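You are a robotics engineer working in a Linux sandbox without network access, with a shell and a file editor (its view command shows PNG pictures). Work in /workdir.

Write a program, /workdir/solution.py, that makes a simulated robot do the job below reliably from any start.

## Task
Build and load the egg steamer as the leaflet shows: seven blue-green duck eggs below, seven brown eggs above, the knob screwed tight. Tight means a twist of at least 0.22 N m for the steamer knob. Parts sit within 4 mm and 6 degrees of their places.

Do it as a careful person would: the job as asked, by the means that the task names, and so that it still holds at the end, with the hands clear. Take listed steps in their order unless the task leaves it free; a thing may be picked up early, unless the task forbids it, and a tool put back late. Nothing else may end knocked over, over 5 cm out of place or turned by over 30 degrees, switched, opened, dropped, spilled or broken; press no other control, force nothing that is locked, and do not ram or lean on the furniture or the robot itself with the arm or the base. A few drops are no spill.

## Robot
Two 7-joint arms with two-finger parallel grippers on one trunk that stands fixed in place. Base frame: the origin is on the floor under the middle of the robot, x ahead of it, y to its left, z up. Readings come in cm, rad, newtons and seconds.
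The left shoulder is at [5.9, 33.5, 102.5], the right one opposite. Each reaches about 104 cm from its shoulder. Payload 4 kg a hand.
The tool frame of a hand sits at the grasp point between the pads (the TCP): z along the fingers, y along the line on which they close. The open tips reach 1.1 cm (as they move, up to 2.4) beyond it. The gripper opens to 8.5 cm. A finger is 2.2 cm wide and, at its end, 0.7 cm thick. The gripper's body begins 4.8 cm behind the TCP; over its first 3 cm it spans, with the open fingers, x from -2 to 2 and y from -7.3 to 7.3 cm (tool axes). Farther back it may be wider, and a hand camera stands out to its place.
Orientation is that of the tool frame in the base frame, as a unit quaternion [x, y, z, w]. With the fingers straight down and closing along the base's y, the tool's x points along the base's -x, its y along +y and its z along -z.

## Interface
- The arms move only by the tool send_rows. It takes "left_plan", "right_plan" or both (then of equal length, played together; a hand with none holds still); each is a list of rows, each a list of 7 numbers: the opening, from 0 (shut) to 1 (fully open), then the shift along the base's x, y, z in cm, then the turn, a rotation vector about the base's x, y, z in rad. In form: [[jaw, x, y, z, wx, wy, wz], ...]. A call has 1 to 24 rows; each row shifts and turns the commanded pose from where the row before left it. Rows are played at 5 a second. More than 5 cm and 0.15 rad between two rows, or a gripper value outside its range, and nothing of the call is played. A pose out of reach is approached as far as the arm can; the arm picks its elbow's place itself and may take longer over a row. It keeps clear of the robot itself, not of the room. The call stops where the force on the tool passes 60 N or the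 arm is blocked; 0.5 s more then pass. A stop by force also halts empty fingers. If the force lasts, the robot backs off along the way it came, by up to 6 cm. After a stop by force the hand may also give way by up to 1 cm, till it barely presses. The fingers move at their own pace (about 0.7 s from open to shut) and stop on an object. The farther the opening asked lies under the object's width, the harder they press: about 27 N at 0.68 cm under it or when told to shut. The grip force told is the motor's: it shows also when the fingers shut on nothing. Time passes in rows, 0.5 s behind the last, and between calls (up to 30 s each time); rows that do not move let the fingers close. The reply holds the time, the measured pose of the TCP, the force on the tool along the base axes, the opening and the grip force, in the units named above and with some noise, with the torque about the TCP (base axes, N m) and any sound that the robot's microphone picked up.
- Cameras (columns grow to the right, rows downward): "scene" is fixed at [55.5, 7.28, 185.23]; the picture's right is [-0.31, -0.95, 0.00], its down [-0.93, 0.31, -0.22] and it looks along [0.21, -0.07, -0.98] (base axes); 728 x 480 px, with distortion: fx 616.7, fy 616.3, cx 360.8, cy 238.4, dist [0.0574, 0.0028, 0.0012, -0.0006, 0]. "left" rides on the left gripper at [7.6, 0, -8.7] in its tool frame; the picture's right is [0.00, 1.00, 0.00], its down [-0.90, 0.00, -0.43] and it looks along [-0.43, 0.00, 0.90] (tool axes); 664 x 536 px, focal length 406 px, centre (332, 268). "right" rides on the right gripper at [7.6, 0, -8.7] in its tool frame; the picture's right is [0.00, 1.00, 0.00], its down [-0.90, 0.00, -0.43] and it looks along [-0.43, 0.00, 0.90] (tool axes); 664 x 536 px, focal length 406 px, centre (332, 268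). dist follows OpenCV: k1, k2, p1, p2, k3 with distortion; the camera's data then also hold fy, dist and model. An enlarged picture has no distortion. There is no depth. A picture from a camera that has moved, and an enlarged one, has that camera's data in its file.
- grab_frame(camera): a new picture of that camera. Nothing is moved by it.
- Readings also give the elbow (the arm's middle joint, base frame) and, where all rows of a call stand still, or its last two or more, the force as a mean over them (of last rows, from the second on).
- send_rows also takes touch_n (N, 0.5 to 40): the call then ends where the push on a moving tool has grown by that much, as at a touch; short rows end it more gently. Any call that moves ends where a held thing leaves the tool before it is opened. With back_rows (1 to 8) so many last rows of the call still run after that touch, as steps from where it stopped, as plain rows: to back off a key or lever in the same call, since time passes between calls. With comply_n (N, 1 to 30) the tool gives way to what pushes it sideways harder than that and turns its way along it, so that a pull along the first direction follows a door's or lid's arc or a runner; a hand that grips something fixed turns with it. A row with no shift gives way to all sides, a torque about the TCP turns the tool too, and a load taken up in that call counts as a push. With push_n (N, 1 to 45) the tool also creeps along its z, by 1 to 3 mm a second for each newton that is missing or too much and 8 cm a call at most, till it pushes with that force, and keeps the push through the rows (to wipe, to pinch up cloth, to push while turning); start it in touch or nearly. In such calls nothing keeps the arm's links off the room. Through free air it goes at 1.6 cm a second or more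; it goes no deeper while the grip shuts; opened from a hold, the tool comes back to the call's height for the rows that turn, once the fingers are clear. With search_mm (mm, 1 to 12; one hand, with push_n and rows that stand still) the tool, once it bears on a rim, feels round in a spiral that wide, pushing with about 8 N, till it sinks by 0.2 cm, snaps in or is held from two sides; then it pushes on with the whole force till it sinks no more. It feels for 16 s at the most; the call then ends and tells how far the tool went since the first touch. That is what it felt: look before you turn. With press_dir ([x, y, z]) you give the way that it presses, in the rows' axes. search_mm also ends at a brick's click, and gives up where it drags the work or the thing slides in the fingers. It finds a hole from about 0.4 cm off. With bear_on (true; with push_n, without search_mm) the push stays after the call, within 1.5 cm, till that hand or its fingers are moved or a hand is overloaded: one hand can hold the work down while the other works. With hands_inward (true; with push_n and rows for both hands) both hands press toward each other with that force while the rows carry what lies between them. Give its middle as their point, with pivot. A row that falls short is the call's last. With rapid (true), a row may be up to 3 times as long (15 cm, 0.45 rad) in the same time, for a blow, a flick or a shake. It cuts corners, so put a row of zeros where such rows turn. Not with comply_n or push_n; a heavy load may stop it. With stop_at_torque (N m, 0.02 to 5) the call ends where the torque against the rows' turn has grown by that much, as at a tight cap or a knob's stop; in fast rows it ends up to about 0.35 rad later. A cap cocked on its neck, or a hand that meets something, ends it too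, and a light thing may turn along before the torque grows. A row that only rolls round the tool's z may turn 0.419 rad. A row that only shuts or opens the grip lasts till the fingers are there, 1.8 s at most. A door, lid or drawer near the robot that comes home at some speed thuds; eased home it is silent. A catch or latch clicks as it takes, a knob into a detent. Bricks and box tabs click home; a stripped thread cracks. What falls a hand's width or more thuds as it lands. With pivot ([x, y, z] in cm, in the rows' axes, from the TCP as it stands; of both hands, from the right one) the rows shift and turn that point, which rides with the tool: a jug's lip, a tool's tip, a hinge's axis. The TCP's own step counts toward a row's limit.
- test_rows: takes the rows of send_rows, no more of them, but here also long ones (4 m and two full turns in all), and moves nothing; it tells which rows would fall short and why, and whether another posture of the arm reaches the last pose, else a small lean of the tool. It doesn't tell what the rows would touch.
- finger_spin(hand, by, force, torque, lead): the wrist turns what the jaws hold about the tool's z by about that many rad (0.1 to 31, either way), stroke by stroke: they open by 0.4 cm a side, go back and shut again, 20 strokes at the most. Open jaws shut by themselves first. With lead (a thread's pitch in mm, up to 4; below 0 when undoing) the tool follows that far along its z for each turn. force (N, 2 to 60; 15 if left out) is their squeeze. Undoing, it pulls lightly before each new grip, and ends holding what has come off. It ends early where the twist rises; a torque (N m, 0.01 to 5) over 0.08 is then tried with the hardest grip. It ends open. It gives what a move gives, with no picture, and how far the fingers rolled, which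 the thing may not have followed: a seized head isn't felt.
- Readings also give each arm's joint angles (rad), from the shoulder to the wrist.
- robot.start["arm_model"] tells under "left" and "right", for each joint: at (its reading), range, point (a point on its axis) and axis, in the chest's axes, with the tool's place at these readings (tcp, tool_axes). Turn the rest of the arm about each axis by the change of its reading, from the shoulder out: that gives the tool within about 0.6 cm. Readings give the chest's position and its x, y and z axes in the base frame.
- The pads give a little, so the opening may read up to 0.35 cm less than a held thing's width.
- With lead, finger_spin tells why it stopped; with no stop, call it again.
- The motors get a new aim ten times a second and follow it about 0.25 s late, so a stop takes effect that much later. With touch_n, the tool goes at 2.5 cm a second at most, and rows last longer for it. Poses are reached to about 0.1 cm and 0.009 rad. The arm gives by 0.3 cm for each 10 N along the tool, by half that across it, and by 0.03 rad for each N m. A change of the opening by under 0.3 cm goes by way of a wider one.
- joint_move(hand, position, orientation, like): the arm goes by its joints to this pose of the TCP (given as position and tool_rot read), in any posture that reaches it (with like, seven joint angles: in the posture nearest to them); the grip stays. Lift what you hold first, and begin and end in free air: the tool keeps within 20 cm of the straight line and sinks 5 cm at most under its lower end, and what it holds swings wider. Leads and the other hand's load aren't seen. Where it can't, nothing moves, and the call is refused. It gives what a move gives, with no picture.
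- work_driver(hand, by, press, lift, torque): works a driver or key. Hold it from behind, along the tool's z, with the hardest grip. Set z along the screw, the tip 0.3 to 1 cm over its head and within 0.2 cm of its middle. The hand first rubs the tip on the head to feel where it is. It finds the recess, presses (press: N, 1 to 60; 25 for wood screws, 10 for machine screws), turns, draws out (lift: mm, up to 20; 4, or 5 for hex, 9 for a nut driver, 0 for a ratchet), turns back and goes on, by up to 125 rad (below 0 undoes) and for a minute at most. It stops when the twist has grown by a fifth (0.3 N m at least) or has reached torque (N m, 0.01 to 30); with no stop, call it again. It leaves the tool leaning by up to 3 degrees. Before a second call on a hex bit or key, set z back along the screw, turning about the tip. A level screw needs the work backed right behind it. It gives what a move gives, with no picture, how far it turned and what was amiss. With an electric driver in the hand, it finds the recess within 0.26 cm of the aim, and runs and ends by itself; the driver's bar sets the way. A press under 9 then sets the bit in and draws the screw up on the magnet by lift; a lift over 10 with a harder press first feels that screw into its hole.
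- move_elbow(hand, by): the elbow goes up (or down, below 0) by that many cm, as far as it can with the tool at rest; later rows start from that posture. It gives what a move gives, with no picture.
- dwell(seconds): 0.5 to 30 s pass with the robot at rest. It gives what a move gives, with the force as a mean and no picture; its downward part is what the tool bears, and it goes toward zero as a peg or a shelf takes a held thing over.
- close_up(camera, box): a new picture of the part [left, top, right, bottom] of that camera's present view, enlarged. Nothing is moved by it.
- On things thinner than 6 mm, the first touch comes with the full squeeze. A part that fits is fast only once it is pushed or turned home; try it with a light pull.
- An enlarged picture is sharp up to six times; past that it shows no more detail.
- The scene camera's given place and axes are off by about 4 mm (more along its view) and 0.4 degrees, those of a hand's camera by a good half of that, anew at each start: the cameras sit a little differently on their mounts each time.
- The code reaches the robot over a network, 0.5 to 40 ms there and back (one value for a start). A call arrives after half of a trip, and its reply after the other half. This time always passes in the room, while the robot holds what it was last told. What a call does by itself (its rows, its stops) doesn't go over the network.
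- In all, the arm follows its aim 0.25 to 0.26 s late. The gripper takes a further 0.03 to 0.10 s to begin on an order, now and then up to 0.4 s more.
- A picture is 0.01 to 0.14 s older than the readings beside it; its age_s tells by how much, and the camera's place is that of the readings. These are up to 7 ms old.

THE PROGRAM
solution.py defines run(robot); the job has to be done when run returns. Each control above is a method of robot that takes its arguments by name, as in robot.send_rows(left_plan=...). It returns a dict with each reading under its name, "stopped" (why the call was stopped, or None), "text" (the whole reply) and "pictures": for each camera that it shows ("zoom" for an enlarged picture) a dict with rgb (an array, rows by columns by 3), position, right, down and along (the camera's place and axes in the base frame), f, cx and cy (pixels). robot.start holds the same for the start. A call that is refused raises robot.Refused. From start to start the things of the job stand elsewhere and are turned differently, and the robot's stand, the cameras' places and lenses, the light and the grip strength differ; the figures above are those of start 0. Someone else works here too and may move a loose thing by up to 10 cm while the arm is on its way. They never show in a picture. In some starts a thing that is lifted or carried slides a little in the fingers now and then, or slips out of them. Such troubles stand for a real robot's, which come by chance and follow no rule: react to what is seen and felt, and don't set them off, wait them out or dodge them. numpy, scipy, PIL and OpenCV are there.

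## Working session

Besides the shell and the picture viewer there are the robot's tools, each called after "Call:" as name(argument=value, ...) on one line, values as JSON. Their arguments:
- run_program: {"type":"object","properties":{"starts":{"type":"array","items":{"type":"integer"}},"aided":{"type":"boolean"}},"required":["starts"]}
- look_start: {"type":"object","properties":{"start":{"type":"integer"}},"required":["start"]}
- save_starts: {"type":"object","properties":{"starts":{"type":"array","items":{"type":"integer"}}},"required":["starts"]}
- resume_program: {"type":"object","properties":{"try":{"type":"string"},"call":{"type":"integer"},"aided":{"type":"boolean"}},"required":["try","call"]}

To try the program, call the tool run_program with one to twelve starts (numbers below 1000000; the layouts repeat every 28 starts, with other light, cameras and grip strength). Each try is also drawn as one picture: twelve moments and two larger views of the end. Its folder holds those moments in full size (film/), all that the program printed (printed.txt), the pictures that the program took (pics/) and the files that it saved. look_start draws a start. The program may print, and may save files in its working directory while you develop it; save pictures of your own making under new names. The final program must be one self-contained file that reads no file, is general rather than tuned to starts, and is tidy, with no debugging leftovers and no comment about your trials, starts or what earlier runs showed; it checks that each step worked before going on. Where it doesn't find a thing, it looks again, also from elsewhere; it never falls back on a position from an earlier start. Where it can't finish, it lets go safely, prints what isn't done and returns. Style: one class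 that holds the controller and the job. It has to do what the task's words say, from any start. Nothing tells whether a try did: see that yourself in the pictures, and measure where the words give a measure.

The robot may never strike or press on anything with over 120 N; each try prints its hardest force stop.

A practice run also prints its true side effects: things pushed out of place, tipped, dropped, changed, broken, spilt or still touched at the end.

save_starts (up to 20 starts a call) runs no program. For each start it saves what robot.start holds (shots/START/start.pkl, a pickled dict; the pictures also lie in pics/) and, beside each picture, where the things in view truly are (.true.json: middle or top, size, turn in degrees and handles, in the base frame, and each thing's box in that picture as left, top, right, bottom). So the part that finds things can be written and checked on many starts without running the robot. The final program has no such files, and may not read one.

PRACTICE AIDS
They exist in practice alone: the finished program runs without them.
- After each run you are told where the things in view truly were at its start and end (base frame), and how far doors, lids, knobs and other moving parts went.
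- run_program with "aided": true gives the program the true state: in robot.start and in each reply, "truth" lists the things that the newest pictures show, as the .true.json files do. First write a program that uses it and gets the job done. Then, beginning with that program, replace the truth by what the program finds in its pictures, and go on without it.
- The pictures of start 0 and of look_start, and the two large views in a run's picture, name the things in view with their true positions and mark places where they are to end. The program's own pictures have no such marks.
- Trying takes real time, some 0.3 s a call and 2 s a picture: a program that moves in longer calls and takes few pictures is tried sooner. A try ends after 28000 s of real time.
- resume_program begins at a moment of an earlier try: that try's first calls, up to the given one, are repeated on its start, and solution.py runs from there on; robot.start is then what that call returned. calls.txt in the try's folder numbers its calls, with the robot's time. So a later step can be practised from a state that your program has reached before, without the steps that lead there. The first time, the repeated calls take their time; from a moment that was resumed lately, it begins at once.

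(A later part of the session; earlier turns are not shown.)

```bash
cd /workdir && cat src/b_vision.py
```

```text
# ---------------------------------------------------------------- outlines
# An outline is an array of points, each with its tangent and a flag for being in sight.

def circle(middle, axis, radius, eye, count, facing=(-2, 2)):
    """facing bounds the cosine between a visible point's radius and the way to the eye."""
    near = unit(eye - middle - ((eye - middle) @ axis) * axis + [1e-6, 2e-6, 0])
    angle = np.linspace(0, 2 * np.pi, count, endpoint=False)[:, None]
    spoke = np.cos(angle) * near + np.sin(angle) * np.cross(axis, near)
    seen = (facing[0] < np.cos(angle)) & (np.cos(angle) < facing[1])
    return np.hstack([middle + radius * spoke, np.cross(axis, spoke), seen])


def flanks(thing, radius, low, high, eye, count, seen=True):
    axis = thing.frame[:, 2]
    across = eye - thing.middle - ((eye - thing.middle) @ axis) * axis
    near, cosine = unit(across), min(radius / (np.linalg.norm(across) + 1e-9), 1)
    side = np.sqrt(1 - cosine ** 2) * np.cross(axis, near)
    spine = np.linspace(along(thing, low), along(thing, high), count + 2)[1:-1]
    points = np.vstack([spine + radius * (cosine * near + sign * side) for sign in (1, -1)])
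    return np.c_[points, np.tile([*axis, seen and cosine < .8], (2 * count, 1))]


def drum(thing, radius, low, high, eye, top_radius=None, bore=None):
    """Outline of a cylinder, with the mouth of its bore."""
    axis = thing.frame[:, 2]
    across = np.linalg.norm(np.cross(eye - thing.middle, axis))
    slope = unit(eye - thing.middle) @ axis
    parts = [flanks(thing, radius, low, high, eye, 2 + int(2.5 * (high - low)))]
    for height, sign, rim in ((high, 1, top_radius or radius), (low, -1, radius)):
        middle = along(thing, height)
        faces = sign * unit(eye - middle) @ axis > .12
        parts.append(circle(middle, axis, rim, eye, 32, (-2 if faces else rim / across + .15, 2)))
        if bore:
            parts.append(circle(middle, axis, bore, eye, 18, (-2 if sign * slope > .3 else 2, 2)))
    return np.vstack(parts)


def egg_outline(egg, eye):
    axis = egg.frame[:, 2]
    level = -np.cos(np.linspace(0, np.pi, 41))
    radii = .99 * egg.radius * np.sqrt(1 - level ** 2) * (1 + .13 * level)
    heights = level * egg.height / 2
    slopes = np.arctan2(-np.gradient(radii), np.gradient(heights))
    ring = circle(egg.middle, unit(egg.middle - eye), 1, egg.middle + [.1, 1, 0], 48)
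    normals = ring[:, :3] - egg.middle
    for _ in range(3):
        slope = np.arcsin(np.clip(normals @ axis, -1, 1))
        points = (egg.middle + np.outer(np.interp(slope, slopes, heights), axis)
                  + np.interp(slope, slopes, radii)[:, None]
                  * unit(normals - np.outer(normals @ axis, axis)))
        rays = unit(points - eye)
        normals = unit(normals - (normals * rays).sum(1, keepdims=True) * rays)
    above_seat = (points - egg.middle)[:, 2] > (-egg.height if is_lying(egg) else -1)
    return np.c_[points, np.cross(normals, rays), above_seat]


def outline(thing, eye):
    axis, half = thing.frame[:, 2], thing.height / 2
    if thing.kind in EGG_IN_TRAY:
        return egg_outline(thing, eye)
    if thing.kind in FLAT:
        corners = np.array([[1, 1, 0], [-1, 1, 0], [-1, -1, 0], [1, -1, 0]]) * FLAT[thing.kind]
        corners = along(thing, half) + corners @ thing.frame.T
        return np.vstack([np.c_[np.linspace(a, b, 18)[1:-1], np.tile([*unit(b - a), 1], (16, 1))]
                          for a, b in zip(corners, np.roll(corners, 1, 0))])
    if thing.kind == 'foot':
        return circle(along(thing, half), axis, thing.radius, eye, 90)
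    if thing.kind == 'rod':
        return np.vstack([circle(along(thing, half), axis, .3, eye, 32),
                          circle(along(thing, half - 1.36), axis, thing.radius, eye, 32, (.3, 2)),
                          flanks(thing, thing.radius, half - 1.4, half - .25, eye, 8)])
    if thing.kind == 'plate':
        across = np.linalg.norm(np.cross(eye - thing.middle, axis))
        rim = circle(along(thing, PLATE_THICKNESS - half), axis, thing.radius, eye, 90,
                     (-2, .25 + thing.radius / across))
        return np.vstack([rim] + [egg_outline(egg, eye)[::2] for egg in eggs_of(thing)]
                         + [circle(hole(thing, k), axis, HOLE_RADIUS, eye, 30, (-.3, 2))
                            for k in range(7) if k not in thing.eggs])
    if thing.kind == 'knob':
        slope = unit(eye - thing.middle) @ axis
        cap = np.interp(slope, (.88, .98), (1.67, 1.72))
        return np.vstack([drum(thing, thing.radius, .54 - half, half - .33, eye, top_radius=cap),
                          flanks(thing, 1., -half, .5 - half, eye, 3, slope < .3)])
    return drum(thing, thing.radius - .02, -half, half, eye, bore=.49)


# ---------------------------------------------------------------- pictures

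def make_view(picture, blockers=np.zeros((0, 4))):
    axes = np.c_[picture['right'], picture['down'], picture['along']]
    rgb = picture['rgb'].astype('f4')
    return SimpleNamespace(
        rgb=rgb, shade=cv2.GaussianBlur(np.log(rgb + 25), (0, 0), .8), fields={},
        eye=np.array(picture['position'], float), axes=Rotation.from_matrix(axes).as_matrix(),
        focus=picture['f'], centre=np.array([picture['cx'], picture['cy']]) - .5,
        size=np.array(rgb.shape[1::-1]), blockers=blockers, heeded=np.ones(rgb.shape[:2], 'u1'))


def carried(view, pose):
    """A view given in the tool frame, with the tool at that pose."""
    return changed(view, eye=pose[0] + pose[1] @ view.eye, axes=pose[1] @ view.axes,
                   blockers=at_poses(view.blockers, [pose]))


def remounted(view, x):
    return changed(view, eye=view.eye + view.axes @ x[:3], axes=view.axes @ turn(x[3:]))


def wiped(view, thing):
    """The view without the edges of a thing and those right beside it."""
    hull = cv2.convexHull(np.rint(project(view, outline(thing, view.eye)[:, :3])).astype('i4'))
    heeded = cv2.fillConvexPoly(view.heeded.copy(), hull, 0)
    cv2.polylines(heeded, [hull], True, 0, 1 + int(.4 * pixels_per_cm(view, thing.middle)))
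    return changed(view, heeded=heeded, fields={})


def project(view, points):
    local = (points - view.eye) @ view.axes
    return view.centre + view.focus * local[..., :2] / np.maximum(local[..., 2:], .5)


def at_height(view, points, height):
    """Where the lines of sight through the points pass that height."""
    return view.eye + (points - view.eye) * (height - view.eye[2]) / (points - view.eye)[..., 2:]


def laid(thing, view):
    """The thing lying on the table, on the line of sight through its middle."""
    return changed(thing, middle=at_height(view, thing.middle, TABLE_HEIGHT + thing.radius),
                   frame=turn([0, np.pi / 2, 0]))


def pixels_per_cm(view, point):
    return view.focus / max((point - view.eye) @ view.axes[:, 2], 1)


def hidden(eye, points, balls):
    """Which of the points have one of the balls between them and the eye."""
    middles = balls[:, :3] - eye
    distances = np.linalg.norm(middles, axis=1)
    ahead = unit(points - eye) @ middles.T
    return ((distances ** 2 - ahead ** 2 < (balls[:, 3] + .08) ** 2) & (ahead > 0)
            & (ahead < np.linalg.norm(points - eye, axis=1)[:, None])
            & (distances > balls[:, 3] + 1)).any(1)


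def in_sight(view, points):
    pixels = project(view, points)
    framed = ((pixels > 3) & (pixels < view.size - 4)).all(1)
    return framed & ~hidden(view.eye, points, view.blockers)


def sample(image, pixels):
    pixels = pixels.astype('f4')
    return cv2.remap(image, pixels[..., 0], pixels[..., 1], cv2.INTER_LINEAR,
                     borderMode=cv2.BORDER_REPLICATE)


def traced(view, thing):
    """A thing's outline in a view: its points, their pixels, tangents there and visibility."""
    line = outline(thing, view.eye)
    points = line[:, :3]
    pixels = project(view, points)
    tangents = unit(project(view, points + .01 * line[:, 3:6]) - pixels)
    seen = (line[:, 6] > 0) & in_sight(view, points)
    enough = seen.sum() > (.4 if thing.radius < 2 else .15) * line[:, 6].sum()
    return points, pixels, tangents, seen & enough


def edge_field(view, blur):
    """Per pixel, twice the direction of the edge as a complex number of length up to 1."""
    blur = round(max(blur, .8), 1)
    if blur not in view.fields:
        smooth = cv2.GaussianBlur(view.shade, (0, 0), blur)
        slope = np.gradient(smooth, axis=1) + 1j * np.gradient(smooth, axis=0)
        weak = .04 / np.hypot(blur, .8)
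        field = view.heeded * (slope ** 2).sum(2) / ((np.abs(slope) ** 2).sum(2) + weak ** 2)
        view.fields[blur] = np.pad(field[1:-1, 1:-1], 1)
    return view.fields[blur]


def agreement(view, thing, blur, shifts=np.zeros((1, 3))):
    """How well the picture's edges follow the outline, from -1 to 1, for each shift of it."""
    points, _, tangents, seen = traced(view, thing)
    if not seen.any():
        return np.zeros(len(shifts))
    field = edge_field(view, blur * pixels_per_cm(view, thing.middle))
    pixels = np.rint(np.clip(project(view, points[seen] + shifts[:, None]), 0, view.size - 1))
    found = field[pixels[..., 1].astype(int), pixels[..., 0].astype(int)]
    return -(found * (tangents[seen, 0] - 1j * tangents[seen, 1]) ** 2).real.mean(1)


def nearest_edges(view, thing, reach):
    """For each point of an outline: the edge beside it, its normal per cm, and a weight."""
    _, pixels, tangents, seen = traced(view, thing)
    normals = tangents[:, ::-1] * [1, -1]
    scale = pixels_per_cm(view, thing.middle)
    reach = max(reach * scale, 1.5)
    steps = np.arange(-np.ceil(reach) - 2, np.ceil(reach) + 2.1, .5)
    across = pixels[:, None] + steps[:, None] * normals[:, None]
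    profile = sum(sample(view.shade, across + k * tangents[:, None]) for k in (-1.5, 0, 1.5)) / 3
    slope = np.linalg.norm(profile[:, 2:] - profile[:, :-2], axis=2)
    before, here, after, steps = slope[:, :-2], slope[:, 1:-1], slope[:, 2:], steps[2:-2]
    merit = np.sqrt(here) * (here >= np.maximum(before, after)) * np.exp(-(steps / reach) ** 2 / 2)
    best = np.arange(len(merit)), merit.argmax(1)
    before, here, after = before[best], here[best], after[best]
    offset = steps[best[1]] + np.clip(
        (before - after) / np.minimum(before - 2 * here + after, -1e-9), -1, 1) / 4
    weights = seen * here ** 2 / (here ** 2 + .02 ** 2) * min(scale / 20, 1) ** 2
    return pixels + offset[:, None] * normals, normals / scale, weights


def fit(scene, freedom, reaches):
    """The parameters x for which the outlines of scene(x), pairs of view and thing, fit best."""
    x = np.zeros(len(freedom))
    for reach in reaches:
        edges, normals, weights = map(np.concatenate, zip(
            *(nearest_edges(view, thing, reach) for view, thing in scene(x))))

        def misfit(trial):
            pixels = np.vstack([project(view, outline(thing, view.eye)[:, :3])
                                for view, thing in scene(trial)])
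            return ((pixels - edges) * normals).sum(1)

        error = misfit(x)
        slopes = np.array([misfit(x + 1e-4 * e) - error for e in np.eye(len(x))]).T / 1e-4
        step = np.zeros(len(x))
        for _ in range(6):
            trust = weights / (1 + ((error + slopes @ step) / (reach / 3)) ** 2) / .08 ** 2
            step = -np.linalg.solve((slopes.T * trust) @ slopes + np.diag(freedom ** -2.),
                                    slopes.T @ (trust * error) + x / freedom ** 2)
        x += step
    return x


def fitted(thing, views, freedom, reaches):
    """The thing where its outline fits the views best, with the fit's score."""
    found = moved(thing, fit(lambda x: [(view, moved(thing, x)) for view in views], freedom, reaches))
    return changed(found, score=np.mean([agreement(view, found, .035) for view in views]))


def best_of(things):
    return max(things, key=lambda thing: thing.score)


def peaks(values, points, least, spacing):
    """The points of the highest values, no two of them nearer than spacing."""
    values, points, found = values.flatten(), points.reshape(-1, 3), []
    while values.max() > least and len(found) < 30:
        found.append(points[values.argmax()])
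        values[np.linalg.norm(points - found[-1], axis=1) < spacing] = least
    return found


def locate(thing, view, span, spins=(0,), freedom=RESTING):
    """The thing where its outline fits the view best within span, with the fit's score."""
    step = np.clip(span / 10, .07, .25 if thing.radius > 2 else .14)
    grid = np.array([[x, y, 0] for x, y in product(np.arange(-span, span + .01, step), repeat=2)])
    turned = [changed(thing, frame=spin(angle) @ thing.frame) for angle in spins]
    scores = (np.array([agreement(view, trial, .8 * step, grid) for trial in turned])
              - .03 * np.linalg.norm(grid, axis=1) / span)

    def refined(shift):
        best = scores[:, (grid == shift).all(1)].argmax()
        rough = changed(turned[best], middle=thing.middle + shift)
        return fitted(rough, [view], freedom, [max(2.5 * step, .25), max(1.2 * step, .15), .1])

    shifts = peaks(scores.max(0), grid, scores.max() - .15, .45)[:6]
    return best_of(map(refined, shifts))
```

```bash
cd /workdir && cat src/c_survey.py
```

```text
# ---------------------------------------------------------------- searching a whole picture

def tints(view, points):
    """Colour (see COLOURS) and log brightness at each point of a grid or list of points."""
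    image = cv2.GaussianBlur(np.log(view.rgb + 6), (0, 0), .7)
    red, green, blue = np.moveaxis(sample(image, np.atleast_3d(project(view, points).T).T), -1, 0)
    return np.stack([green - red, green - blue, green], -1)


def map_at(height):
    return np.dstack([MAP, np.full(MAP.shape[:2], height)])


def colour_masks(view, height):
    """For each of COLOURS, the cells of MAP that show it if taken to lie at that height."""
    points = map_at(height)
    seen = np.array([in_sight(view, row[::2]) for row in points[::2]]).repeat(2, 0).repeat(2, 1)
    tint, table = tints(view, points), np.r_[TABLE_COLOUR, 0]
    for tolerance in (.2, .1):
        table = np.median(tint[seen & (np.hypot(*(tint - table).T[:2]).T < tolerance)], 0)
    tint -= table
    nearest = np.linalg.norm(tint[..., None, :2] - list(COLOURS.values()), axis=-1).argmin(-1)
    masks = {name: seen & (nearest == k) for k, name in enumerate(COLOURS)}
    masks['table'] &= tint[..., 2] > -.55
    masks['duck egg'] &= tint[..., 2] > .05
    masks['grey'] &= (tint[..., 2] > .05) | (tint[..., 2] < -.4)
    return masks


def depth_in(mask):
    """How far each cell of a mask over MAP lies from the mask's edge."""
    return MAP_STEP * cv2.distanceTransform(mask.astype('u1'), cv2.DIST_L2, 5)


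def share_of(mask, radius):
    """How much of the surroundings of each cell of MAP belongs to a mask."""
    return cv2.GaussianBlur(mask.astype('f4'), (0, 0), radius / MAP_STEP)


def patches(mask):
    """The connected patches of a mask over MAP as lists of points, the largest first."""
    count, labels = cv2.connectedComponents(mask.astype('u1'))
    return sorted((MAP[labels == k] for k in range(1, count)), key=len, reverse=True)


def covered(points):
    """The cells of MAP inside the convex hull of the points."""
    cells = np.rint((points[:, :2] - MAP[0, 0]) / MAP_STEP).astype('i4')[:, ::-1]
    return cv2.fillConvexPoly(np.zeros(MAP.shape[:2], 'u1'), cv2.convexHull(cells.copy()), 1) > 0


def find_discs(view, disc):
    """All places where a foot or a plate like this one shows, the best first."""
    middle = at_height(view, view.eye + view.axes[:, 2], disc.middle[2])
    rim = changed(disc, kind='foot', middle=middle)
    if disc.kind == 'plate':
        rim.height = 2 * PLATE_THICKNESS - disc.height
    grid = map_at(middle[2])[::3, ::3]
    bare = changed(view, blockers=view.blockers[:0])
    scores = np.array([agreement(bare, rim, .5, row - middle) for row in grid])
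    spins = range(-24, 25, 6) if disc.kind == 'plate' else (0,)
    found = [locate(changed(disc, middle=point), view, 1.5, spins)
             for point in peaks(scores, grid, .3, 6)[:5]]
    return sorted(found, key=lambda thing: -thing.score)


def find_plates(view):
    """The loose plates in a view, also those that lie askew."""
    plates = []
    for flat in find_discs(view, resting('plate', (0, 0))):
        if flat.score < .75:
            flat = best_of([flat, *(fitted(changed(flat, frame=spin(angle) @ flat.frame), [view], TUMBLED,
                                           [1.5, 1.2, .9, .6, .4, .25, .15, .1]) for angle in (0, 17, -17))])
        plates.append(flat)
    return [plate for plate in plates if plate.score > .6 and is_framed(view, plate)]


def is_framed(view, thing):
    return in_sight(view, outline(thing, view.eye)[:, :3]).mean() > .8


def find_flat(view, kind, mask):
    """The tray or board that the largest patch of the mask belongs to, as a list of one or none."""
    for patch in patches(mask)[:1]:
        middle, sides, angle = cv2.minAreaRect(patch.astype('f4'))
        rough = make_thing(kind, (*middle, TABLE_HEIGHT + FLAT[kind][2] / 2),
                           spin(angle + 90 * (sides[1] > sides[0])))
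        if max(sides) > 1.5 * FLAT[kind][0] and is_framed(view, rough):
            return [locate(rough, view, 2, (0, -3, 3))]
    return []


def find_eggs(view, kind, mask, trays):
    """The eggs that show in the mask: standing in a tray, or else lying on the table."""
    eggs = []
    for point in peaks(share_of(mask, 1.3), map_at(TABLE_HEIGHT + EGG_IN_TRAY[kind]), .35, 3.5):
        egg = make_thing(kind, point)
        if any(gaps(np.r_[point, 0], tray) < 2.5 for tray in trays):
            eggs.append(locate(egg, view, 1))
        else:
            eggs.append(locate(laid(egg, view), view, 1.5, range(0, 360, 30)))
    return [egg for egg in eggs if egg.score > .76 and is_framed(view, egg)]


def find_specks(view, table, known):
    """Where something small and grey or black shows on the table, apart from the known things."""
    grey = colour_masks(view, SPECK_HEIGHT)['grey']
    grey &= depth_in(~covered(at_height(view, table, SPECK_HEIGHT))) < 1.7
    for thing in known:
        if thing.kind not in ('board', 'unknown'):
            points = outline(thing, view.eye)[:, :3]
            points = np.vstack([points, np.c_[points[:, :2], np.full(len(points), bottom(thing))]])
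            grey &= depth_in(~covered(at_height(view, points, SPECK_HEIGHT))) > .3
    for patch in patches(depth_in(~grey) < .6):
        if len(patch) * MAP_STEP ** 2 > 90:
            grey &= depth_in(~covered(patch)) > 1
    return peaks(share_of(grey, .6), map_at(SPECK_HEIGHT), .17, 2.5)


def readings_of(view, point, kinds):
    """What a speck near a point may be: these kinds of part, standing, leaning or lying."""
    found = []
    for kind in kinds:
        attitudes = ((0, (0,)), (25, range(0, 360, 40)),
                     (90, range(0, 360, 15) if kind == 'knob' else range(0, 180, 9)))
        found += [locate(resting(kind, point, lean, floor=.3), view, 3.6, spins)
                  for lean, spins in attitudes]
    return sorted((part for part in found if part.score > .35), key=lambda part: -part.score)


def triangulated(part, views):
    """A part that the first view shows, at the distance and the lean that fit the second too."""
    ray = unit(part.middle - views[0].eye)
    shifts = np.arange(-3, 2, .1)[:, None] * ray
    hinge = unit(np.cross(ray, part.frame[:, 2]))
    tipped = [changed(part, frame=turn(angle * hinge) @ part.frame) for angle in np.linspace(-.3, .3, 5)]
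    scores = np.array([agreement(views[0], trial, .1) + agreement(views[1], trial, .1, shifts)
                       for trial in tipped])
    which, where = np.unravel_index(scores.argmax(), scores.shape)
    found = fitted(changed(tipped[which], middle=part.middle + shifts[where]), views, TUMBLED, [.3, .2, .15, .1])
    for floor in (0, FLAT['board'][2]):
        level = resting(part.kind, found.middle, 90 * is_lying(found), bearing(found.frame[:, 2]), floor)
        if abs(level.middle[2] - found.middle[2]) < .35:
            level = fitted(level, views, RESTING, [.2, .1])
            if level.score > found.score - .05:
                return changed(level, score=max(level.score, found.score))
    return found
```

```bash
cd /workdir && cat src/d_motion.py
```

```text
class EggSteamer:
    """Controls both arms and does the job. A step that fails raises RuntimeError."""

    def __init__(self, robot):
        self.robot = robot
        self.state = dict(robot.start)
        self.aim = {hand: self.pose(hand) for hand in SIDES}
        self.jaw = dict.fromkeys(SIDES, OPEN)
        self.shoulder = {hand: np.add(robot.start['chest position'],
                                      robot.start['arm_model'][hand]['point'][1]) for hand in SIDES}
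        self.cameras = {hand: carried(make_view(robot.start['pictures'][hand]),
                                      (-position @ rotation, rotation.T))
                        for hand, (position, rotation) in self.aim.items()}
        self.mounts = {hand: np.zeros(6) for hand in SIDES}
        self.wound = dict.fromkeys(SIDES, 0.)
        self.stack, self.loose, self.room = [], [], np.zeros(MAP.shape[:2])
        self.bounds = dict.fromkeys(SIDES, PARKED['left'][1] + 15)
        self.calibrated = self.surveyed = self.tight = False
        self.hand, self.held, self.source = 'left', None, None

    # ------------------------------------------------------------ moving

    def call(self, control, **arguments):
        self.state.update(getattr(self.robot, control)(**arguments))

    def pose(self, hand):
        return (np.array(self.state[hand + '_position']),
                Rotation.from_quat(self.state[hand + '_tool_rot']).as_matrix())

    def plan(self, poses):
        """The rows that take the working hand through the poses, as a control's argument."""
        legs = zip([self.aim[self.hand], *poses], poses)
        return {self.hand + '_plan': [
            np.r_[self.jaw[self.hand] / OPEN, b[0] - a[0], turn_between(a[1], b[1])].tolist()
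            for a, b in legs]}

    def move(self, *path, step=4., **guard):
        """Moves the working hand along a path; tells whether a guard stopped it on the way."""
        poses = paced([self.aim[self.hand], *path], step)
        for first in range(0, len(poses), 24):
            part = poses[first:first + 24]
            self.call('send_rows', **self.plan(part), **guard)
            reached = self.pose(self.hand)
            astray = (np.linalg.norm(reached[0] - part[-1][0]) > 1
                      or np.linalg.norm(turn_between(reached[1], part[-1][1])) > .1)
            gave_way = self.state['stopped'] or astray or 'comply_n' in guard
            self.aim[self.hand] = reached if gave_way else part[-1]
            self.check_hold()
            if self.state['stopped'] and guard:
                return True
            if self.state['stopped'] or astray:
                raise RuntimeError(f'the {self.hand} hand did not get where it was sent')
        return False

    def grip(self, width):
        self.jaw[self.hand] = np.clip(width, 0, OPEN)
        self.call('send_rows', **self.plan([self.aim[self.hand]]))

    def check_hold(self):
        if self.held and abs(self.state[self.hand + '_gripper_width'] + .1
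                             - grip_width(self.held)) > .3:
            raise RuntimeError(f'the {self.held.kind} is not properly in the fingers')

    def things(self):
        return self.loose + self.stack + [egg for part in self.stack for egg in eggs_of(part)]

    def clearance(self, poses, balls, without=None):
        """For each pose and each ball that rides on the tool, the gap to the nearest thing."""
        balls = at_poses(balls, poses)
        gap = np.min([balls[:, 2] - TABLE_HEIGHT + .2, self.bounds['left'] - balls[:, 1],
                      self.bounds['right'] + balls[:, 1]], axis=0) - balls[:, 3]
        for thing in self.things():
            if thing is not without:
                gap = np.minimum(gap, gaps(balls, thing))
        return gap.reshape(len(poses), -1)

    def rating(self, hand, poses, jaw, without=None, margin=.05):
        """The cost of working through these poses; infinite if they are too tight or too far."""
        effort = max(strain(self.shoulder[hand], pose) for pose in poses)
        if effort > 1:
            return np.inf
        gap = self.clearance(poses, hand_balls(jaw), without)
        crowding = np.exp(-gap.min(0).clip(0) / .3).sum() + 4 * np.exp(-gap.min() / .15)
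        return effort + crowding if gap.min() > margin else np.inf

    def routes(self, goal):
        """Clear ways for the working hand to a pose, the best first."""
        start, balls, rated = self.aim[self.hand], hand_balls(self.jaw[self.hand]), []
        if self.held:
            balls = np.vstack([balls, balls_of(self.held)])
        least = min(self.clearance([start, goal], balls).min() - .1, .8)
        for lift, pull in product((0, 3, 6, 10, 15, 21), (0, 7, 14)):
            path = arch(start, goal, lift, pull, self.wound[self.hand])
            gap = self.clearance(path, balls).min(1)
            effort = max(strain(self.shoulder[self.hand], pose) for pose in path)
            if gap.min() > least:
                tight = np.sum(np.maximum(2.5 - gap, 0) ** 2)
                rated.append((tight + 8 * max(effort - .6, 0) + (lift + pull) / 5, path))
        return [path for _, path in sorted(rated, key=lambda pair: pair[0])]

    def elbow_run(self, path):
        """How many poses of a path can be passed before the elbow swings too far out or down."""
        hand, chest = self.hand, np.array(self.state['chest position'])
        elbows = chest + list(elbow_track(self.robot.start['arm_model'][hand],
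                                          self.state[hand + '_joint angles'],
                                          [(position - chest, frame) for position, frame in path]))
        excess = np.maximum(SIDES[hand] * elbows[:, 1] + ELBOW_RADIUS - self.bounds[hand],
                            TABLE_HEIGHT + 26 - elbows[:, 2])
        return np.append(excess > max(excess[0] + .5, 0), True).argmax()

    def follow(self, path):
        """Moves along a path, and raises the elbow where needed; tells whether it got through."""
        while path:
            if self.elbow_run(path) < len(path):
                self.call('move_elbow', hand=self.hand, by=25)
            count = self.elbow_run(path)
            if count < min(3, len(path)):
                return False
            self.move(*path[:count])
            path = path[count:]
        return True

    def travel(self, goal):
        """Brings the working hand to a pose past all things; tells whether there was a way."""
        for path in self.routes(goal)[:3]:
            if 'short' not in self.robot.test_rows(**self.plan(path[1::2]))['text']:
                if not self.follow(path):
                    return False
                self.wound[self.hand] = tool_angles(goal[1])[0]
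                position, rotation = self.pose(self.hand)
                self.aim[self.hand] = ((position + goal[0]) / 2,
                                       turn(turn_between(goal[1], rotation) / 2) @ goal[1])
                return True
        return False

    def is_parked(self, hand):
        return np.linalg.norm(self.pose(hand)[0] - PARKED[hand]) < 1

    def twist_of(self, hand):
        """How far an arm's posture is from the easy one (rad)."""
        return np.abs(np.subtract(self.state[hand + '_joint angles'], EASY_JOINTS)).max()

    def untwist(self, pose):
        """Brings the working hand to a pose by its joints; tells whether the arm found a way."""
        try:
            self.call('joint_move', hand=self.hand, position=pose[0].tolist(), like=EASY_JOINTS,
                      orientation=Rotation.from_matrix(pose[1]).as_quat().tolist())
        except self.robot.Refused:
            return False
        self.aim[self.hand], self.wound[self.hand] = self.pose(self.hand), 0.
        return True

    def park(self, hand):
        """Takes a hand out of the way, into an easy posture."""
        self.hand, goal = hand, (PARKED[hand], tool_frame(0, 0))
        x, _, z = self.aim[hand][0]
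        if not self.is_parked(hand) and (x > 50 or z < 100) and not self.travel(goal):
            self.move(raised(self.aim[hand], max(104 - z, 0)))
        if (self.twist_of(hand) > 1 or not self.is_parked(hand)) and not self.untwist(goal):
            straight = PARKED[hand] + [14, 0, 8], tool_frame(10 * SIDES[hand], 55)
            self.travel(straight)
            self.untwist(straight)
            if not (self.travel(goal) or self.untwist(goal)):
                raise RuntimeError(f'the {hand} hand cannot be parked')

    def go_to_best(self, options):
        """Travels to the cheapest option that can be reached, if need be from a fresh posture."""
        options = sorted((option for option in options if option.cost < np.inf),
                         key=lambda option: option.cost)
        for afresh, option in product((False, True), options[:8]):
            for hand in SIDES:
                twisted = not self.held and self.twist_of(hand) > 1.9
                if (afresh or twisted or hand != option.hand) and not self.is_parked(hand):
                    self.park(hand)
            self.hand = option.hand
            self.jaw[self.hand] = getattr(option, 'jaw', self.jaw[self.hand])
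            if self.travel(option.pose):
                return option
        raise RuntimeError('no pose for this step can be reached')
```

```bash
cd /workdir && cat src/e_looking.py
```

```text
    # ------------------------------------------------------------ looking

    def camera_at(self, hand, pose):
        """Place and axes of a hand's camera at a pose, with that hand's own blind spots."""
        width = grip_width(self.held) if self.held else self.jaw[hand]
        return carried(changed(self.cameras[hand], blockers=hand_balls(width)), pose)

    def look(self, balls=None):
        """A new view from the working hand: the whole of it, or the part that shows the balls."""
        self.call('dwell', seconds=.5)
        expected = self.camera_at(self.hand, self.pose(self.hand))
        box = np.array([(0, 0), expected.size])
        if balls is not None:
            pixels = project(expected, balls[:, :3])
            margin = (balls[:, 3].max() + 3) * pixels_per_cm(expected, balls[:, :3].mean(0))
            part = np.clip([pixels.min(0) - margin, pixels.max(0) + margin], *box)
            box = part if np.ptp(part, axis=0).min() > 50 else box
        self.call('close_up', camera=self.hand, box=box.astype(int).flatten().tolist())
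        view = make_view(self.state['pictures']['zoom'], expected.blockers)
        return remounted(view, self.mounts[self.hand])

    def past_others(self, view, thing):
        """The view with blind spots for all that may hide a part of this thing."""
        others = self.things() + ([in_room(self.held, self.pose(self.hand))] if self.held else [])
        balls = [balls_of(other) - [0, 0, 0, .25] for other in others
                 if other.kind not in ('foot', 'board', 'unknown') and apart(other.middle, thing.middle) < 25
                 and np.linalg.norm(other.middle - thing.middle) > .01]
        return changed(view, blockers=np.vstack([view.blockers, *balls]))

    def find(self, thing, view, span, spins=(0,), freedom=RESTING, least=.5):
        """A thing as the view shows it, near where it is expected."""
        found = locate(thing, self.past_others(view, thing), span, spins, freedom)
        if found.score < least:
            raise RuntimeError(f'the {thing.kind} is not where it was expected')
        return found

    def face(self, thing, distance, tilts, hands=SIDES, roll=0, earlier=None):
        """Brings a camera to where it sees a thing well, and well beside an earlier view."""
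        options = []
        for hand, offset, tilt in product(hands, range(-60, 61, 20), tilts):
            azimuth = bearing(thing.middle - self.shoulder[hand]) + offset
            rotation = tool_frame(azimuth, tilt) @ spin(roll)
            camera = remounted(self.camera_at(hand, (np.zeros(3), rotation)), self.mounts[hand])
            pose = thing.middle - camera.eye - distance * camera.axes[:, 2], rotation
            gap = self.clearance([pose], hand_balls(self.jaw[hand])).min()
            effort = strain(self.shoulder[hand], pose)
            if gap > 1.5 and effort < 1:
                view = self.past_others(self.camera_at(hand, pose), thing)
                seen = in_sight(view, outline(thing, view.eye)[:, :3]).mean()
                alike = view.axes[:, 2] @ unit(thing.middle - earlier.eye) if earlier else 0
                cost = (effort - 3 * seen + abs(offset) / 200 + abs(tilt - tilts[0]) / 60
                        + .5 * self.is_parked(hand) + 8 * max(alike - .75, 0))
                options.append(SimpleNamespace(cost=cost, hand=hand, pose=pose))
        self.go_to_best(options)

    def view_of(self, thing, *placing, **more):
        self.face(thing, *placing, **more)
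        return self.look(balls_of(thing))

    def calibrate(self):
        """Finds how each camera sits on its mount, from its views of the plates."""
        plates = [thing for thing in self.loose if thing.kind == 'plate']
        for hand in SIDES:
            plate = min(plates, key=lambda thing: apart(thing.middle, self.shoulder[hand]))
            views = [self.view_of(plate, 30, tilts, [hand], roll)
                     for tilts, roll in (((35, 25), 45), ((58, 48), 0), ((35, 25), -45))]
            rough = locate(plate, views[1], 2.5, (-3, 0, 3))
            x = fit(lambda x: [(remounted(view, x[:6]), moved(rough, x[6:])) for view in views],
                    np.r_[MOUNTING, RESTING], [.9, .6, .4, .25, .15, .1, .1])
            if min(agreement(remounted(view, x[:6]), moved(rough, x[6:]), .05)[0]
                   for view in views) < .65:
                raise RuntimeError('the plate moved while it was looked at')
            self.mounts[hand] += x[:6]
            vars(plate).update(vars(moved(rough, x[6:])))

    def overviews(self):
        """Lists of views of the table: first its two halves from high up, then nearer views."""
        halves = []
        for hand in sorted(SIDES, key=lambda hand: hand != self.hand):
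            self.go_to_best([SimpleNamespace(cost=0, hand=hand, jaw=OPEN,
                                             pose=(LOOKOUT[hand], tool_frame(0, 40)))])
            halves.append(self.look())
        self.room = depth_in(np.any([colour_masks(view, TABLE_HEIGHT)['table'] for view in halves], 0))
        for hand, side in SIDES.items():
            edge = np.max(side * MAP[self.room > 2][:, 1], initial=0) + 2
            self.bounds[hand] = max(self.bounds[hand], edge + OVERHANG)
        yield halves
        for spot in LOOK_SPOTS:
            self.face(resting('plate', spot), 42, (40, 30, 55))
            yield [self.look()]

    def note(self, found):
        """Keeps the things found, unless a clearer sighting or the steamer is in the same place."""
        def same(a, b):
            if a.kind in FLAT or b.kind in FLAT:
                return a.kind == b.kind
            return apart(a.middle, b.middle) < min(a.radius, b.radius, 5)

        for thing in found:
            if not (any(same(thing, part) for part in self.stack)
                    or any(same(thing, other) and other.score > thing.score for other in self.loose)):
                self.loose = [other for other in self.loose if not same(thing, other)] + [thing]

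    def missing(self, kinds):
        return [kind for kind in kinds if self.to_do().count(kind)
                > sum(thing.kind == kind for thing in self.loose)]

    def top_disc(self):
        return [part for part in self.stack if part.kind in ('foot', 'plate')][-1]

    def shift_steamer(self, shift):
        for part in self.stack:
            part.middle = part.middle + shift * [1, 1, 0]

    def find_steamer(self, views):
        """Finds the foot, or the plate that covers it; tells whether it showed."""
        disc = self.top_disc() if self.stack else resting('foot', (0, 0))
        sightings = [changed(found, view=view) for view in views for found in find_discs(view, disc)
                     if found.score > .6 and is_framed(view, found)
                     and (not self.stack or apart(found.middle, disc.middle) < 14)]
        if not sightings:
            return False
        found = best_of(sightings)
        self.stack = self.stack or [disc, resting('rod', disc.middle)]
        self.shift_steamer(found.middle - disc.middle)
        disc.frame = found.frame
        if disc is self.stack[-1] and len(disc.eggs) < 7:
            self.count_eggs(disc, found.view)
        return True

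    def count_eggs(self, plate, view):
        """Takes from a view which holes of the top plate hold an egg."""
        kind = 'duck egg' if plate is self.stack[3] else 'hen egg'
        eggs = [egg_in(plate, index, kind) for index in range(7)]
        mask = colour_masks(view, eggs[0].middle[2] + 1)[EGG_COLOUR[kind]]
        plate.eggs = {index: kind for index, egg in enumerate(eggs)
                      if mask[np.linalg.norm(MAP - egg.middle[:2], axis=-1) < 1.3].mean() > .4}

    def find_large_things(self, view):
        self.note(find_plates(view))
        masks = colour_masks(view, SPECK_HEIGHT)
        for kind in ('red tray', 'blue tray'):
            self.note(find_flat(view, kind, masks[kind]))
        trays = [thing for thing in self.loose if 'tray' in thing.kind]
        brown = colour_masks(view, TABLE_HEIGHT + FLAT['board'][2])['brown']
        for tray in trays:
            brown &= ~covered(outline(tray, view.eye))
        self.note(find_flat(view, 'board', brown))
        masks = colour_masks(view, TABLE_HEIGHT + 3.6)
        for kind, colour in EGG_COLOUR.items():
            self.note(egg for egg in find_eggs(view, kind, masks[colour], trays)
                      if not self.stack or apart(egg.middle, self.stack[0].middle) > 11)

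    def find_small_parts(self, views):
        """Looks closely at the specks in the views, one by one, till no small part is missing."""
        table, tried = map_at(TABLE_HEIGHT)[self.room > 2], []
        while self.missing(SMALL_PARTS) and len(tried) < 10:
            specks = [resting('unknown', point) for view in views
                      for point in find_specks(view, table, self.things())]
            fresh = [speck for speck in specks
                     if all(apart(speck.middle, other.middle) > 2 for other in tried)]
            if not fresh:
                return
            speck = min(fresh, key=lambda speck: apart(speck.middle, LOOK_SPOTS[0]) > 40)
            known, self.loose, parts = self.loose, self.loose + specks, []
            with suppress(RuntimeError):
                parts = self.read_part(speck)
            self.loose = known + parts
            tried += [] if parts else [speck]

    def read_part(self, speck):
        """The small part that two close views show at a speck, as a list of one or none."""
        known = [thing for thing in self.loose if thing.kind in SMALL_PARTS]

        def close_view(thing, earlier=None):
            view = self.view_of(thing, 23, (65, 50, 35), earlier=earlier)
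            return reduce(wiped, known, self.past_others(view, thing))

        first = close_view(speck)
        readings = readings_of(first, speck.middle, self.missing(SMALL_PARTS))[:5]
        if not readings:
            return []
        views = first, close_view(changed(speck, middle=(speck.middle + readings[0].middle) / 2), first)
        parts = [triangulated(part, views) for part in readings]
        parts = [part for part in parts if part.score > .48 and part.middle[2] > TABLE_HEIGHT + .6
                 and all(gaps(balls_of(part), other).min() > -.3 for other in known)]
        return parts and [best_of(parts)]

    def survey(self, kinds):
        """Finds the steamer and the things of these kinds anew, looking on till none is missing."""
        steamer_seen, self.loose = False, []
        for views in self.overviews():
            steamer_seen = steamer_seen or self.find_steamer(views)
            for view in views:
                self.find_large_things(view)
            if set(self.missing(kinds)) & set(SMALL_PARTS):
                self.find_small_parts(views[::-1])
            if steamer_seen and not self.missing(kinds):
                return
        raise RuntimeError('not found: ' + ', '.join(self.missing(kinds) or ['the steamer']))
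```

```bash
cd /workdir && cat src/f_job.py
```

```text
    # ------------------------------------------------------------ handling

    def grasps(self, thing, hands, tilts, depths, margin=.05):
        """Ways to grip a thing with its axis at one of these tilts to the fingers."""
        options = []
        spares = (.9,) if thing.kind in EGG_IN_TRAY else (1.6, .9)
        for hand, tilt, depth, spare in product(hands, tilts, depths, spares):
            if is_lying(thing):
                hold = gripped(thing, tilt, min(depth, thing.radius - .15))
                ends = [thing, flipped(thing)] if thing.kind in TUBES else [thing]
                ways = [(end, -UP) for end in ends]
            else:
                hold = gripped(thing, tilt, depth)
                natural = bearing(thing.middle - self.shoulder[hand])
                ways = [(thing, heading(natural + offset)) for offset in range(-72, 73, 12)]
            for seen_as, forward in ways:
                pose = holding_pose(hold, thing.middle, forward, seen_as.frame[:, 2])
                poses = [backed(pose, back) for back in (0, 1.5, 3.5, HOVER)] + [raised(pose, 4)]
                jaw = grip_width(thing) + spare
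                cost = (self.rating(hand, poses, jaw, thing, margin) + .3 * tilts.index(tilt)
                        - 1.5 * depth - .5 * spare + .2 * self.is_parked(hand))
                options.append(SimpleNamespace(
                    cost=cost, hand=hand, jaw=jaw, pose=backed(pose, HOVER), thing=thing,
                    seen_as=seen_as, hold=hold, forward=forward))
        return options

    def approach(self, pose, thing):
        """Slides the open fingers round a thing."""
        self.move(backed(pose, HOVER - 1.5), pose, step=.5, touch_n=4)
        if np.linalg.norm(self.pose(self.hand)[0] - pose[0]) > .4:
            raise RuntimeError(f'the fingers met something on their way to the {thing.kind}')

    def pick(self, options):
        """Takes up a thing by the best of these grasps, after a last look at it."""
        grasp = self.go_to_best(options)
        view = self.look(balls_of(grasp.thing))
        thing = self.find(grasp.seen_as, view, 1.2, (0, -4, 4), least=.4 if is_lying(grasp.thing) else .5)
        pose = holding_pose(grasp.hold, thing.middle, grasp.forward, thing.frame[:, 2])
        self.approach(pose, thing)
        self.grip(grip_width(thing) - GRIPS[thing.kind][2])
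        self.loose = [other for other in self.loose if other is not grasp.thing]
        self.held, self.source = in_tool(thing, self.pose(self.hand)), pose
        self.held.middle[1] = 0
        self.check_hold()
        self.move(raised(pose, 3), step=1.5)

    def in_hand(self):
        return in_room(self.held, self.pose(self.hand))

    def review_hold(self, view):
        """Takes from a view how the held thing really sits in the fingers."""
        thing = self.in_hand()
        found = locate(thing, self.past_others(view, thing), .5, freedom=IN_HAND)
        if found.score > .55:
            self.held = in_tool(found, self.pose(self.hand))

    def lower(self, height, step, **guard):
        """Lowers the held thing's bottom to that height; tells whether it touched before."""
        pose = self.aim[self.hand]
        drop = bottom(in_room(self.held, pose)) - height
        return drop > 0 and self.move(raised(pose, -drop), step=step, **guard)

    def draw_back(self, jaw):
        self.grip(jaw)
        pose = self.aim[self.hand]
        self.move(backed(pose, 3), raised(backed(pose, HOVER), 1.5), step=2.5)

    def let_go(self, spare):
        """Opens the fingers by spare, draws back and returns the thing as it was left."""
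        thing, self.held = self.in_hand(), None
        self.draw_back(grip_width(thing) + spare)
        return thing

    def put_down(self, places):
        """Sets the held thing down at the best of the places: pairs of a cost and a tool pose."""
        jaw = grip_width(self.held) + .9
        pose = self.go_to_best([
            SimpleNamespace(cost=cost + self.rating(self.hand, [pose], jaw, margin=-.1),
                            hand=self.hand, pose=raised(pose, 3))
            for cost, pose in sorted(places, key=lambda place: place[0])[:60]]).pose
        self.move(raised(pose, -2.5), raised(pose, -3.1), step=.3, touch_n=3)
        self.loose.append(self.let_go(.9))

    def free_places(self):
        """Places on the open table for the held thing, from which it is easy to take again."""
        thing, shoulder, places = in_room(self.held, self.source), self.shoulder[self.hand], []
        height = TABLE_HEIGHT + (thing.radius if is_lying(thing) else thing.height / 2)
        spots, room = map_at(height)[::10, ::10].reshape(-1, 3), self.room[::10, ::10].flatten()
        for other in self.things():
            room = np.minimum(room, gaps(np.c_[spots, np.zeros(len(spots))], other))
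        holds = self.held, gripped(thing, GRIPS[thing.kind][0][0], 1)
        for (spot, space), offset in product(zip(spots[room > 3.5], room[room > 3.5]),
                                             (0, -40, 40, -80, 80)):
            way = heading(bearing(spot - shoulder) + offset)
            poses = [holding_pose(hold, spot, *((-UP, way) if is_lying(thing) else (way, UP)))
                     for hold in holds]
            effort = max(strain(shoulder, pose) for pose in poses)
            if effort < .8:
                cost = 2 * effort + apart(spot, thing.middle) / 30 - min(space, 7) / 2
                places.append((cost, poses[0]))
        return places

    # ------------------------------------------------------------ the job

    def lift_off_rod(self):
        rise = top(self.stack[1]) + 2 - bottom(self.in_hand())
        self.move(raised(self.aim[self.hand], max(rise, 0)), step=1)

    def start_on_rod(self, seat, depth, turns):
        """Gets the held part's bore over the rod's tip and that deep onto it."""
        rod, jaw = self.stack[1], grip_width(self.held)
        for _ in range(3):
            tip = along(rod, rod.height / 2 + self.held.height / 2)
            options = []
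            for offset in turns:
                forward = heading(bearing(tip - self.shoulder[self.hand]) + offset)
                pose = holding_pose(self.held, tip, forward)
                way = [raised(pose, z) for z in np.linspace(1.2, seat - top(rod), 8)]
                beside = pose[0] + 1.2 * UP - (self.held.radius + 6) * forward, pose[1]
                options.append(SimpleNamespace(
                    cost=self.rating(self.hand, way, jaw + 1.4, rod) + abs(offset - turns[0]) / 60,
                    hand=self.hand, pose=beside, forward=forward))
            forward = self.go_to_best(options).forward
            self.review_hold(self.look(balls_of(self.in_hand())))
            view = self.look(balls_of(rod)[-6:])
            self.shift_steamer(self.find(rod, view, 1.3, least=.4).middle - rod.middle)
            pose = holding_pose(self.held, along(rod, rod.height / 2 + self.held.height / 2), forward)
            self.move(raised(pose, 1.1), raised(pose, .6), step=2.5)
            for _ in range(2):
                if self.lower(top(rod) - depth - 1.2, .3, touch_n=2.5):
                    self.call('send_rows', **self.plan([self.aim[self.hand]] * 3), push_n=4,
                              search_mm=3, press_dir=[0, 0, -1])
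                    self.aim[self.hand] = self.pose(self.hand)
                if bottom(self.in_hand()) < top(rod) - depth:
                    return
            self.lift_off_rod()
        raise RuntimeError(f'the {self.held.kind} does not go onto the rod')

    def seat_height(self):
        return TABLE_HEIGHT + FOOT_FLOOR + sum(part.height for part in self.stack[2:])

    def take_part(self, kind):
        """Picks a part up ready for the rod; one that is hemmed in goes to a free spot first."""
        part = max((thing for thing in self.loose if thing.kind == kind),
                   key=lambda thing: thing.middle[1])
        options = self.grasps(part, SIDES, *GRIPS[kind][:2], margin=.35)
        if min(option.cost for option in options) == np.inf:
            tilts = (90, 75, 60) if is_lying(part) else (30, 15, 0, 52, 68)
            self.pick(self.grasps(part, SIDES, tilts, (1.1, .7)))
            self.put_down(self.free_places())
            options = self.grasps(self.loose[-1], SIDES, *GRIPS[kind][:2])
        self.pick(options)

    def thread(self, kind):
        """Slides a spacer, plate or sleeve down the rod onto what is there."""
        seat = self.seat_height()
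        self.take_part(kind)
        self.start_on_rod(seat, 2, (0, -15, 15, -30, 30))
        for _ in range(5):
            if not self.lower(seat + .45, .8, touch_n=7, comply_n=1.2):
                break
        for _ in range(3):
            self.lower(seat - .6, .15, touch_n=3.5)
            if bottom(self.in_hand()) < seat + .25:
                break
        if abs(bottom(self.in_hand()) - seat) > .45:
            raise RuntimeError(f'the {kind} does not reach its seat')
        part = self.let_go(1.4)
        middle = *self.stack[1].middle[:2], seat + part.height / 2
        self.stack.append(make_thing(kind, middle, spin(bearing(part.frame[:, 0]))))

    def review_plate(self, plate, view, least=.5):
        found = self.find(plate, view, .8, range(-24, 25, 3), ROCKING, least)
        self.shift_steamer(found.middle - plate.middle)
        plate.frame = found.frame

    def load_egg(self, kind):
        """Stands an egg in the near hole of the top plate and turns the next hole near with it."""
        plate, lower_plate = self.top_disc(), self.stack[3]
        eggs = [thing for thing in self.loose if thing.kind == kind]
        if not plate.eggs:
            plate.loader = 'left' if eggs[0].middle[1] > plate.middle[1] else 'right'
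        hand, last = plate.loader, len(plate.eggs) == 6
        if last and plate is not lower_plate:
            near = min(eggs_of(lower_plate), key=lambda egg: apart(egg.middle, self.shoulder[hand]))
            self.face(near, 26, (78, 70), [hand])
            self.review_plate(lower_plate, self.look(balls_of(lower_plate)), .3)
        tilts, depths, _ = GRIPS[kind]
        self.pick([grasp for egg in eggs
                   for grasp in self.grasps(egg, [hand], tilts, depths[-1:] if last else depths)])

        home = bearing(plate.middle - self.shoulder[hand]) - 10 * SIDES[hand]

        def inward(index):
            return bearing(plate.middle - hole(plate, index))

        def seated(offset):
            egg = egg_in(plate, index, kind)
            return holding_pose(self.held, egg.middle, heading(inward(index) + offset),
                                egg.frame[:, 2])

        index = min(set(range(7)) - set(plate.eggs), key=lambda k: abs(wrap(inward(k) - home)))
        options = []
        for offset in range(-25, 26, 5):
            pose = seated(offset)
            cost = self.rating(hand, [pose, backed(pose, 2), raised(pose, 3)], grip_width(self.held) + .5)
            options.append(SimpleNamespace(
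                cost=cost + abs(offset + 15 * SIDES[hand]) / 100, hand=hand, offset=offset,
                pose=(pose[0] + 6.5 * UP - 5 * heading(inward(index)), pose[1])))
        offset = self.go_to_best(options).offset
        view = self.look()
        self.review_plate(plate, view)
        self.review_hold(view)
        pose = seated(offset)
        self.move(raised(pose, 5.5), raised(pose, 3), step=2.5)
        if self.move(raised(pose, .45), step=.5, touch_n=4):
            raise RuntimeError(f'the {kind} does not go into its hole')
        if not last:
            angle = wrap(home - inward(index)) + SIDES[hand] * HOLE_ANGLE
        else:
            angle = wrap(bearing(lower_plate.frame[:, 0]) - bearing(plate.frame[:, 0]), HOLE_ANGLE)
        if abs(angle) > 1:
            angles = [*np.linspace(0, angle + HOLE_PLAY * np.sign(angle), 9)[1:], angle]
            if self.move(*[swung(raised(pose, .45), plate.middle, a) for a in angles],
                         step=2, touch_n=7):
                angle = wrap(bearing(plate.middle - self.in_hand().middle) - inward(index))
            plate.frame = spin(angle) @ plate.frame
        self.lower(bottom(egg_in(plate, index, kind)) - .05, .15, touch_n=3)
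        self.let_go(.5)
        egg = egg_in(plate, index, kind)
        self.find(egg, self.look(balls_of(egg)), .4, freedom=IN_HAND)
        plate.eggs[index] = kind

    def start_knob(self):
        """Sets the knob on the rod and gives it a first twist to catch the thread."""
        self.take_part('knob')
        self.start_on_rod(self.seat_height(), .38, (35, 20, 0))
        middle = self.in_hand().middle
        self.stack.append(make_thing('knob', middle))
        pose, self.held = self.aim[self.hand], None
        angle = bearing(middle - self.shoulder[self.hand]) - 35 - tool_angles(pose[1])[0]
        self.move(*[swung(pose, middle, a) for a in np.linspace(0, angle, 9)[1:]], step=2,
                  stop_at_torque=RUNNING_TORQUE)
        self.draw_back(grip_width(self.stack[-1]) + 1.4)

    def tighten_knob(self):
        """Runs the knob down stroke by stroke, and tightens it with a slow, firm one."""
        knob, width = self.stack[-1], grip_width(self.stack[-1])
        seated = self.seat_height() - knob.height / 2
        hold = gripped(knob, 50, 1.9)
        hold.middle += .5 * hold.frame[:, 2]

        def pose_at(hand, angle):
            return holding_pose(hold, knob.middle,
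                                heading(bearing(knob.middle - self.shoulder[hand]) + angle))

        def angle_now():
            return (tool_angles(self.aim[hand][1])[0]
                    - bearing(knob.middle - self.shoulder[hand]))

        def turn_to(angle, **options):
            return self.move(*[pose_at(hand, a) for a in np.linspace(angle_now(), angle, 13)[1:]],
                             **options)

        def regrip(angle, jaw):
            self.grip(width + .9)
            self.aim[hand] = self.pose(hand)
            turn_to(angle)
            self.grip(jaw)
            if abs(self.state[hand + '_gripper_width'] - width) > .35:
                raise RuntimeError('the knob is not properly in the fingers')

        def cinch():
            """Turns on by small steps in the hardest grip; tells whether the knob is tight."""
            regrip(20, 0)
            twists = [0, 0]
            while angle_now() > -25 and min(twists[-2:]) < 1.5 * TIGHT_TORQUE:
                turn_to(angle_now() - 3)
                twists.append(self.resistance(knob))
            return sorted(twists)[-2] > 1.35 * TIGHT_TORQUE

        hand = self.go_to_best([
            SimpleNamespace(cost=self.rating(hand, [pose_at(hand, 20)], width + .9, knob),
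                            hand=hand, jaw=width + 1.4, pose=backed(pose_at(hand, 0), HOVER))
            for hand in SIDES]).hand
        found = self.find(knob, self.look(balls_of(knob)), 1.3)
        self.shift_steamer(found.middle - knob.middle)
        self.approach(pose_at(hand, 0), knob)
        reach = max([20] + [angle for angle in range(25, 56, 5)
                            if strain(self.shoulder[hand], pose_at(hand, angle)) < .8])
        for _ in range(3200 // (2 * reach)):
            regrip(reach, width - .55)
            firm = turn_to(-reach, stop_at_torque=RUNNING_TORQUE)
            drop = THREAD_PITCH * (reach - angle_now()) / 360
            knob.middle[2] = max(knob.middle[2] - drop, seated)
            if knob.middle[2] <= seated + .4 * firm and cinch() and cinch():
                self.draw_back(width + 1.4)
                self.find(knob, self.look(), .8)
                self.tight = True
                return
        raise RuntimeError('the knob does not get tight')

    def resistance(self, knob):
        """The torque about its axis (N m) with which the knob resists being turned further."""
        lever = (self.pose(self.hand)[0] - knob.middle) / 100
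        return (self.state[self.hand + '_wrist_torque'][2]
                + np.cross(lever, self.state[self.hand + '_wrist_force'])[2])

    def make_safe(self):
        """After a step has failed: sets down what is still held and lifts the hand clear."""
        hand = self.hand
        self.aim[hand] = self.pose(hand)
        if self.held and self.state[hand + '_gripper_width'] > grip_width(self.held) - .35:
            if apart(self.in_hand().middle, self.stack[1].middle) < 1.5:
                self.lift_off_rod()
            elif apart(self.aim[hand][0], self.source[0]) > 1:
                self.move(raised(self.aim[hand], 4), step=1.5)
            self.put_down([(-9, self.source)] + self.free_places() * (self.held.radius < 2))
        self.held = None
        self.grip(self.state[hand + '_gripper_width'] + .8)
        self.move(backed(self.aim[hand], 4), step=1.5)

    def to_do(self):
        return STEPS[sum(1 + len(part.eggs) for part in self.stack[2:]) + self.tight:]

    def do_step(self):
        if self.held:
            self.make_safe()
        if not self.calibrated:
            self.survey(['plate'])
            self.calibrate()
            self.calibrated = True
        if not self.surveyed:
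            self.survey(GRIPS)
            self.surveyed = True
        kind = self.to_do()[0]
        if kind in EGG_IN_TRAY:
            return self.load_egg(kind)
        self.park(self.hand)
        if kind == 'knob':
            self.start_knob()
        elif kind == 'tightening':
            self.tighten_knob()
        else:
            self.thread(kind)

    def do_job(self):
        setbacks = []
        while self.to_do() and setbacks.count(len(self.to_do())) < 4:
            try:
                self.do_step()
            except (RuntimeError, self.robot.Refused) as trouble:
                print(f'Setback: {trouble}.')
                setbacks.append(len(self.to_do()))
                self.surveyed = False
                with suppress(RuntimeError, self.robot.Refused):
                    self.make_safe()
        for hand in (self.hand, *SIDES):
            with suppress(RuntimeError, self.robot.Refused):
                self.park(hand)
        print('Not done: ' + ', '.join(self.to_do()) if self.to_do() else 'The steamer is built.')


def run(robot):
    EggSteamer(robot).do_job()
```

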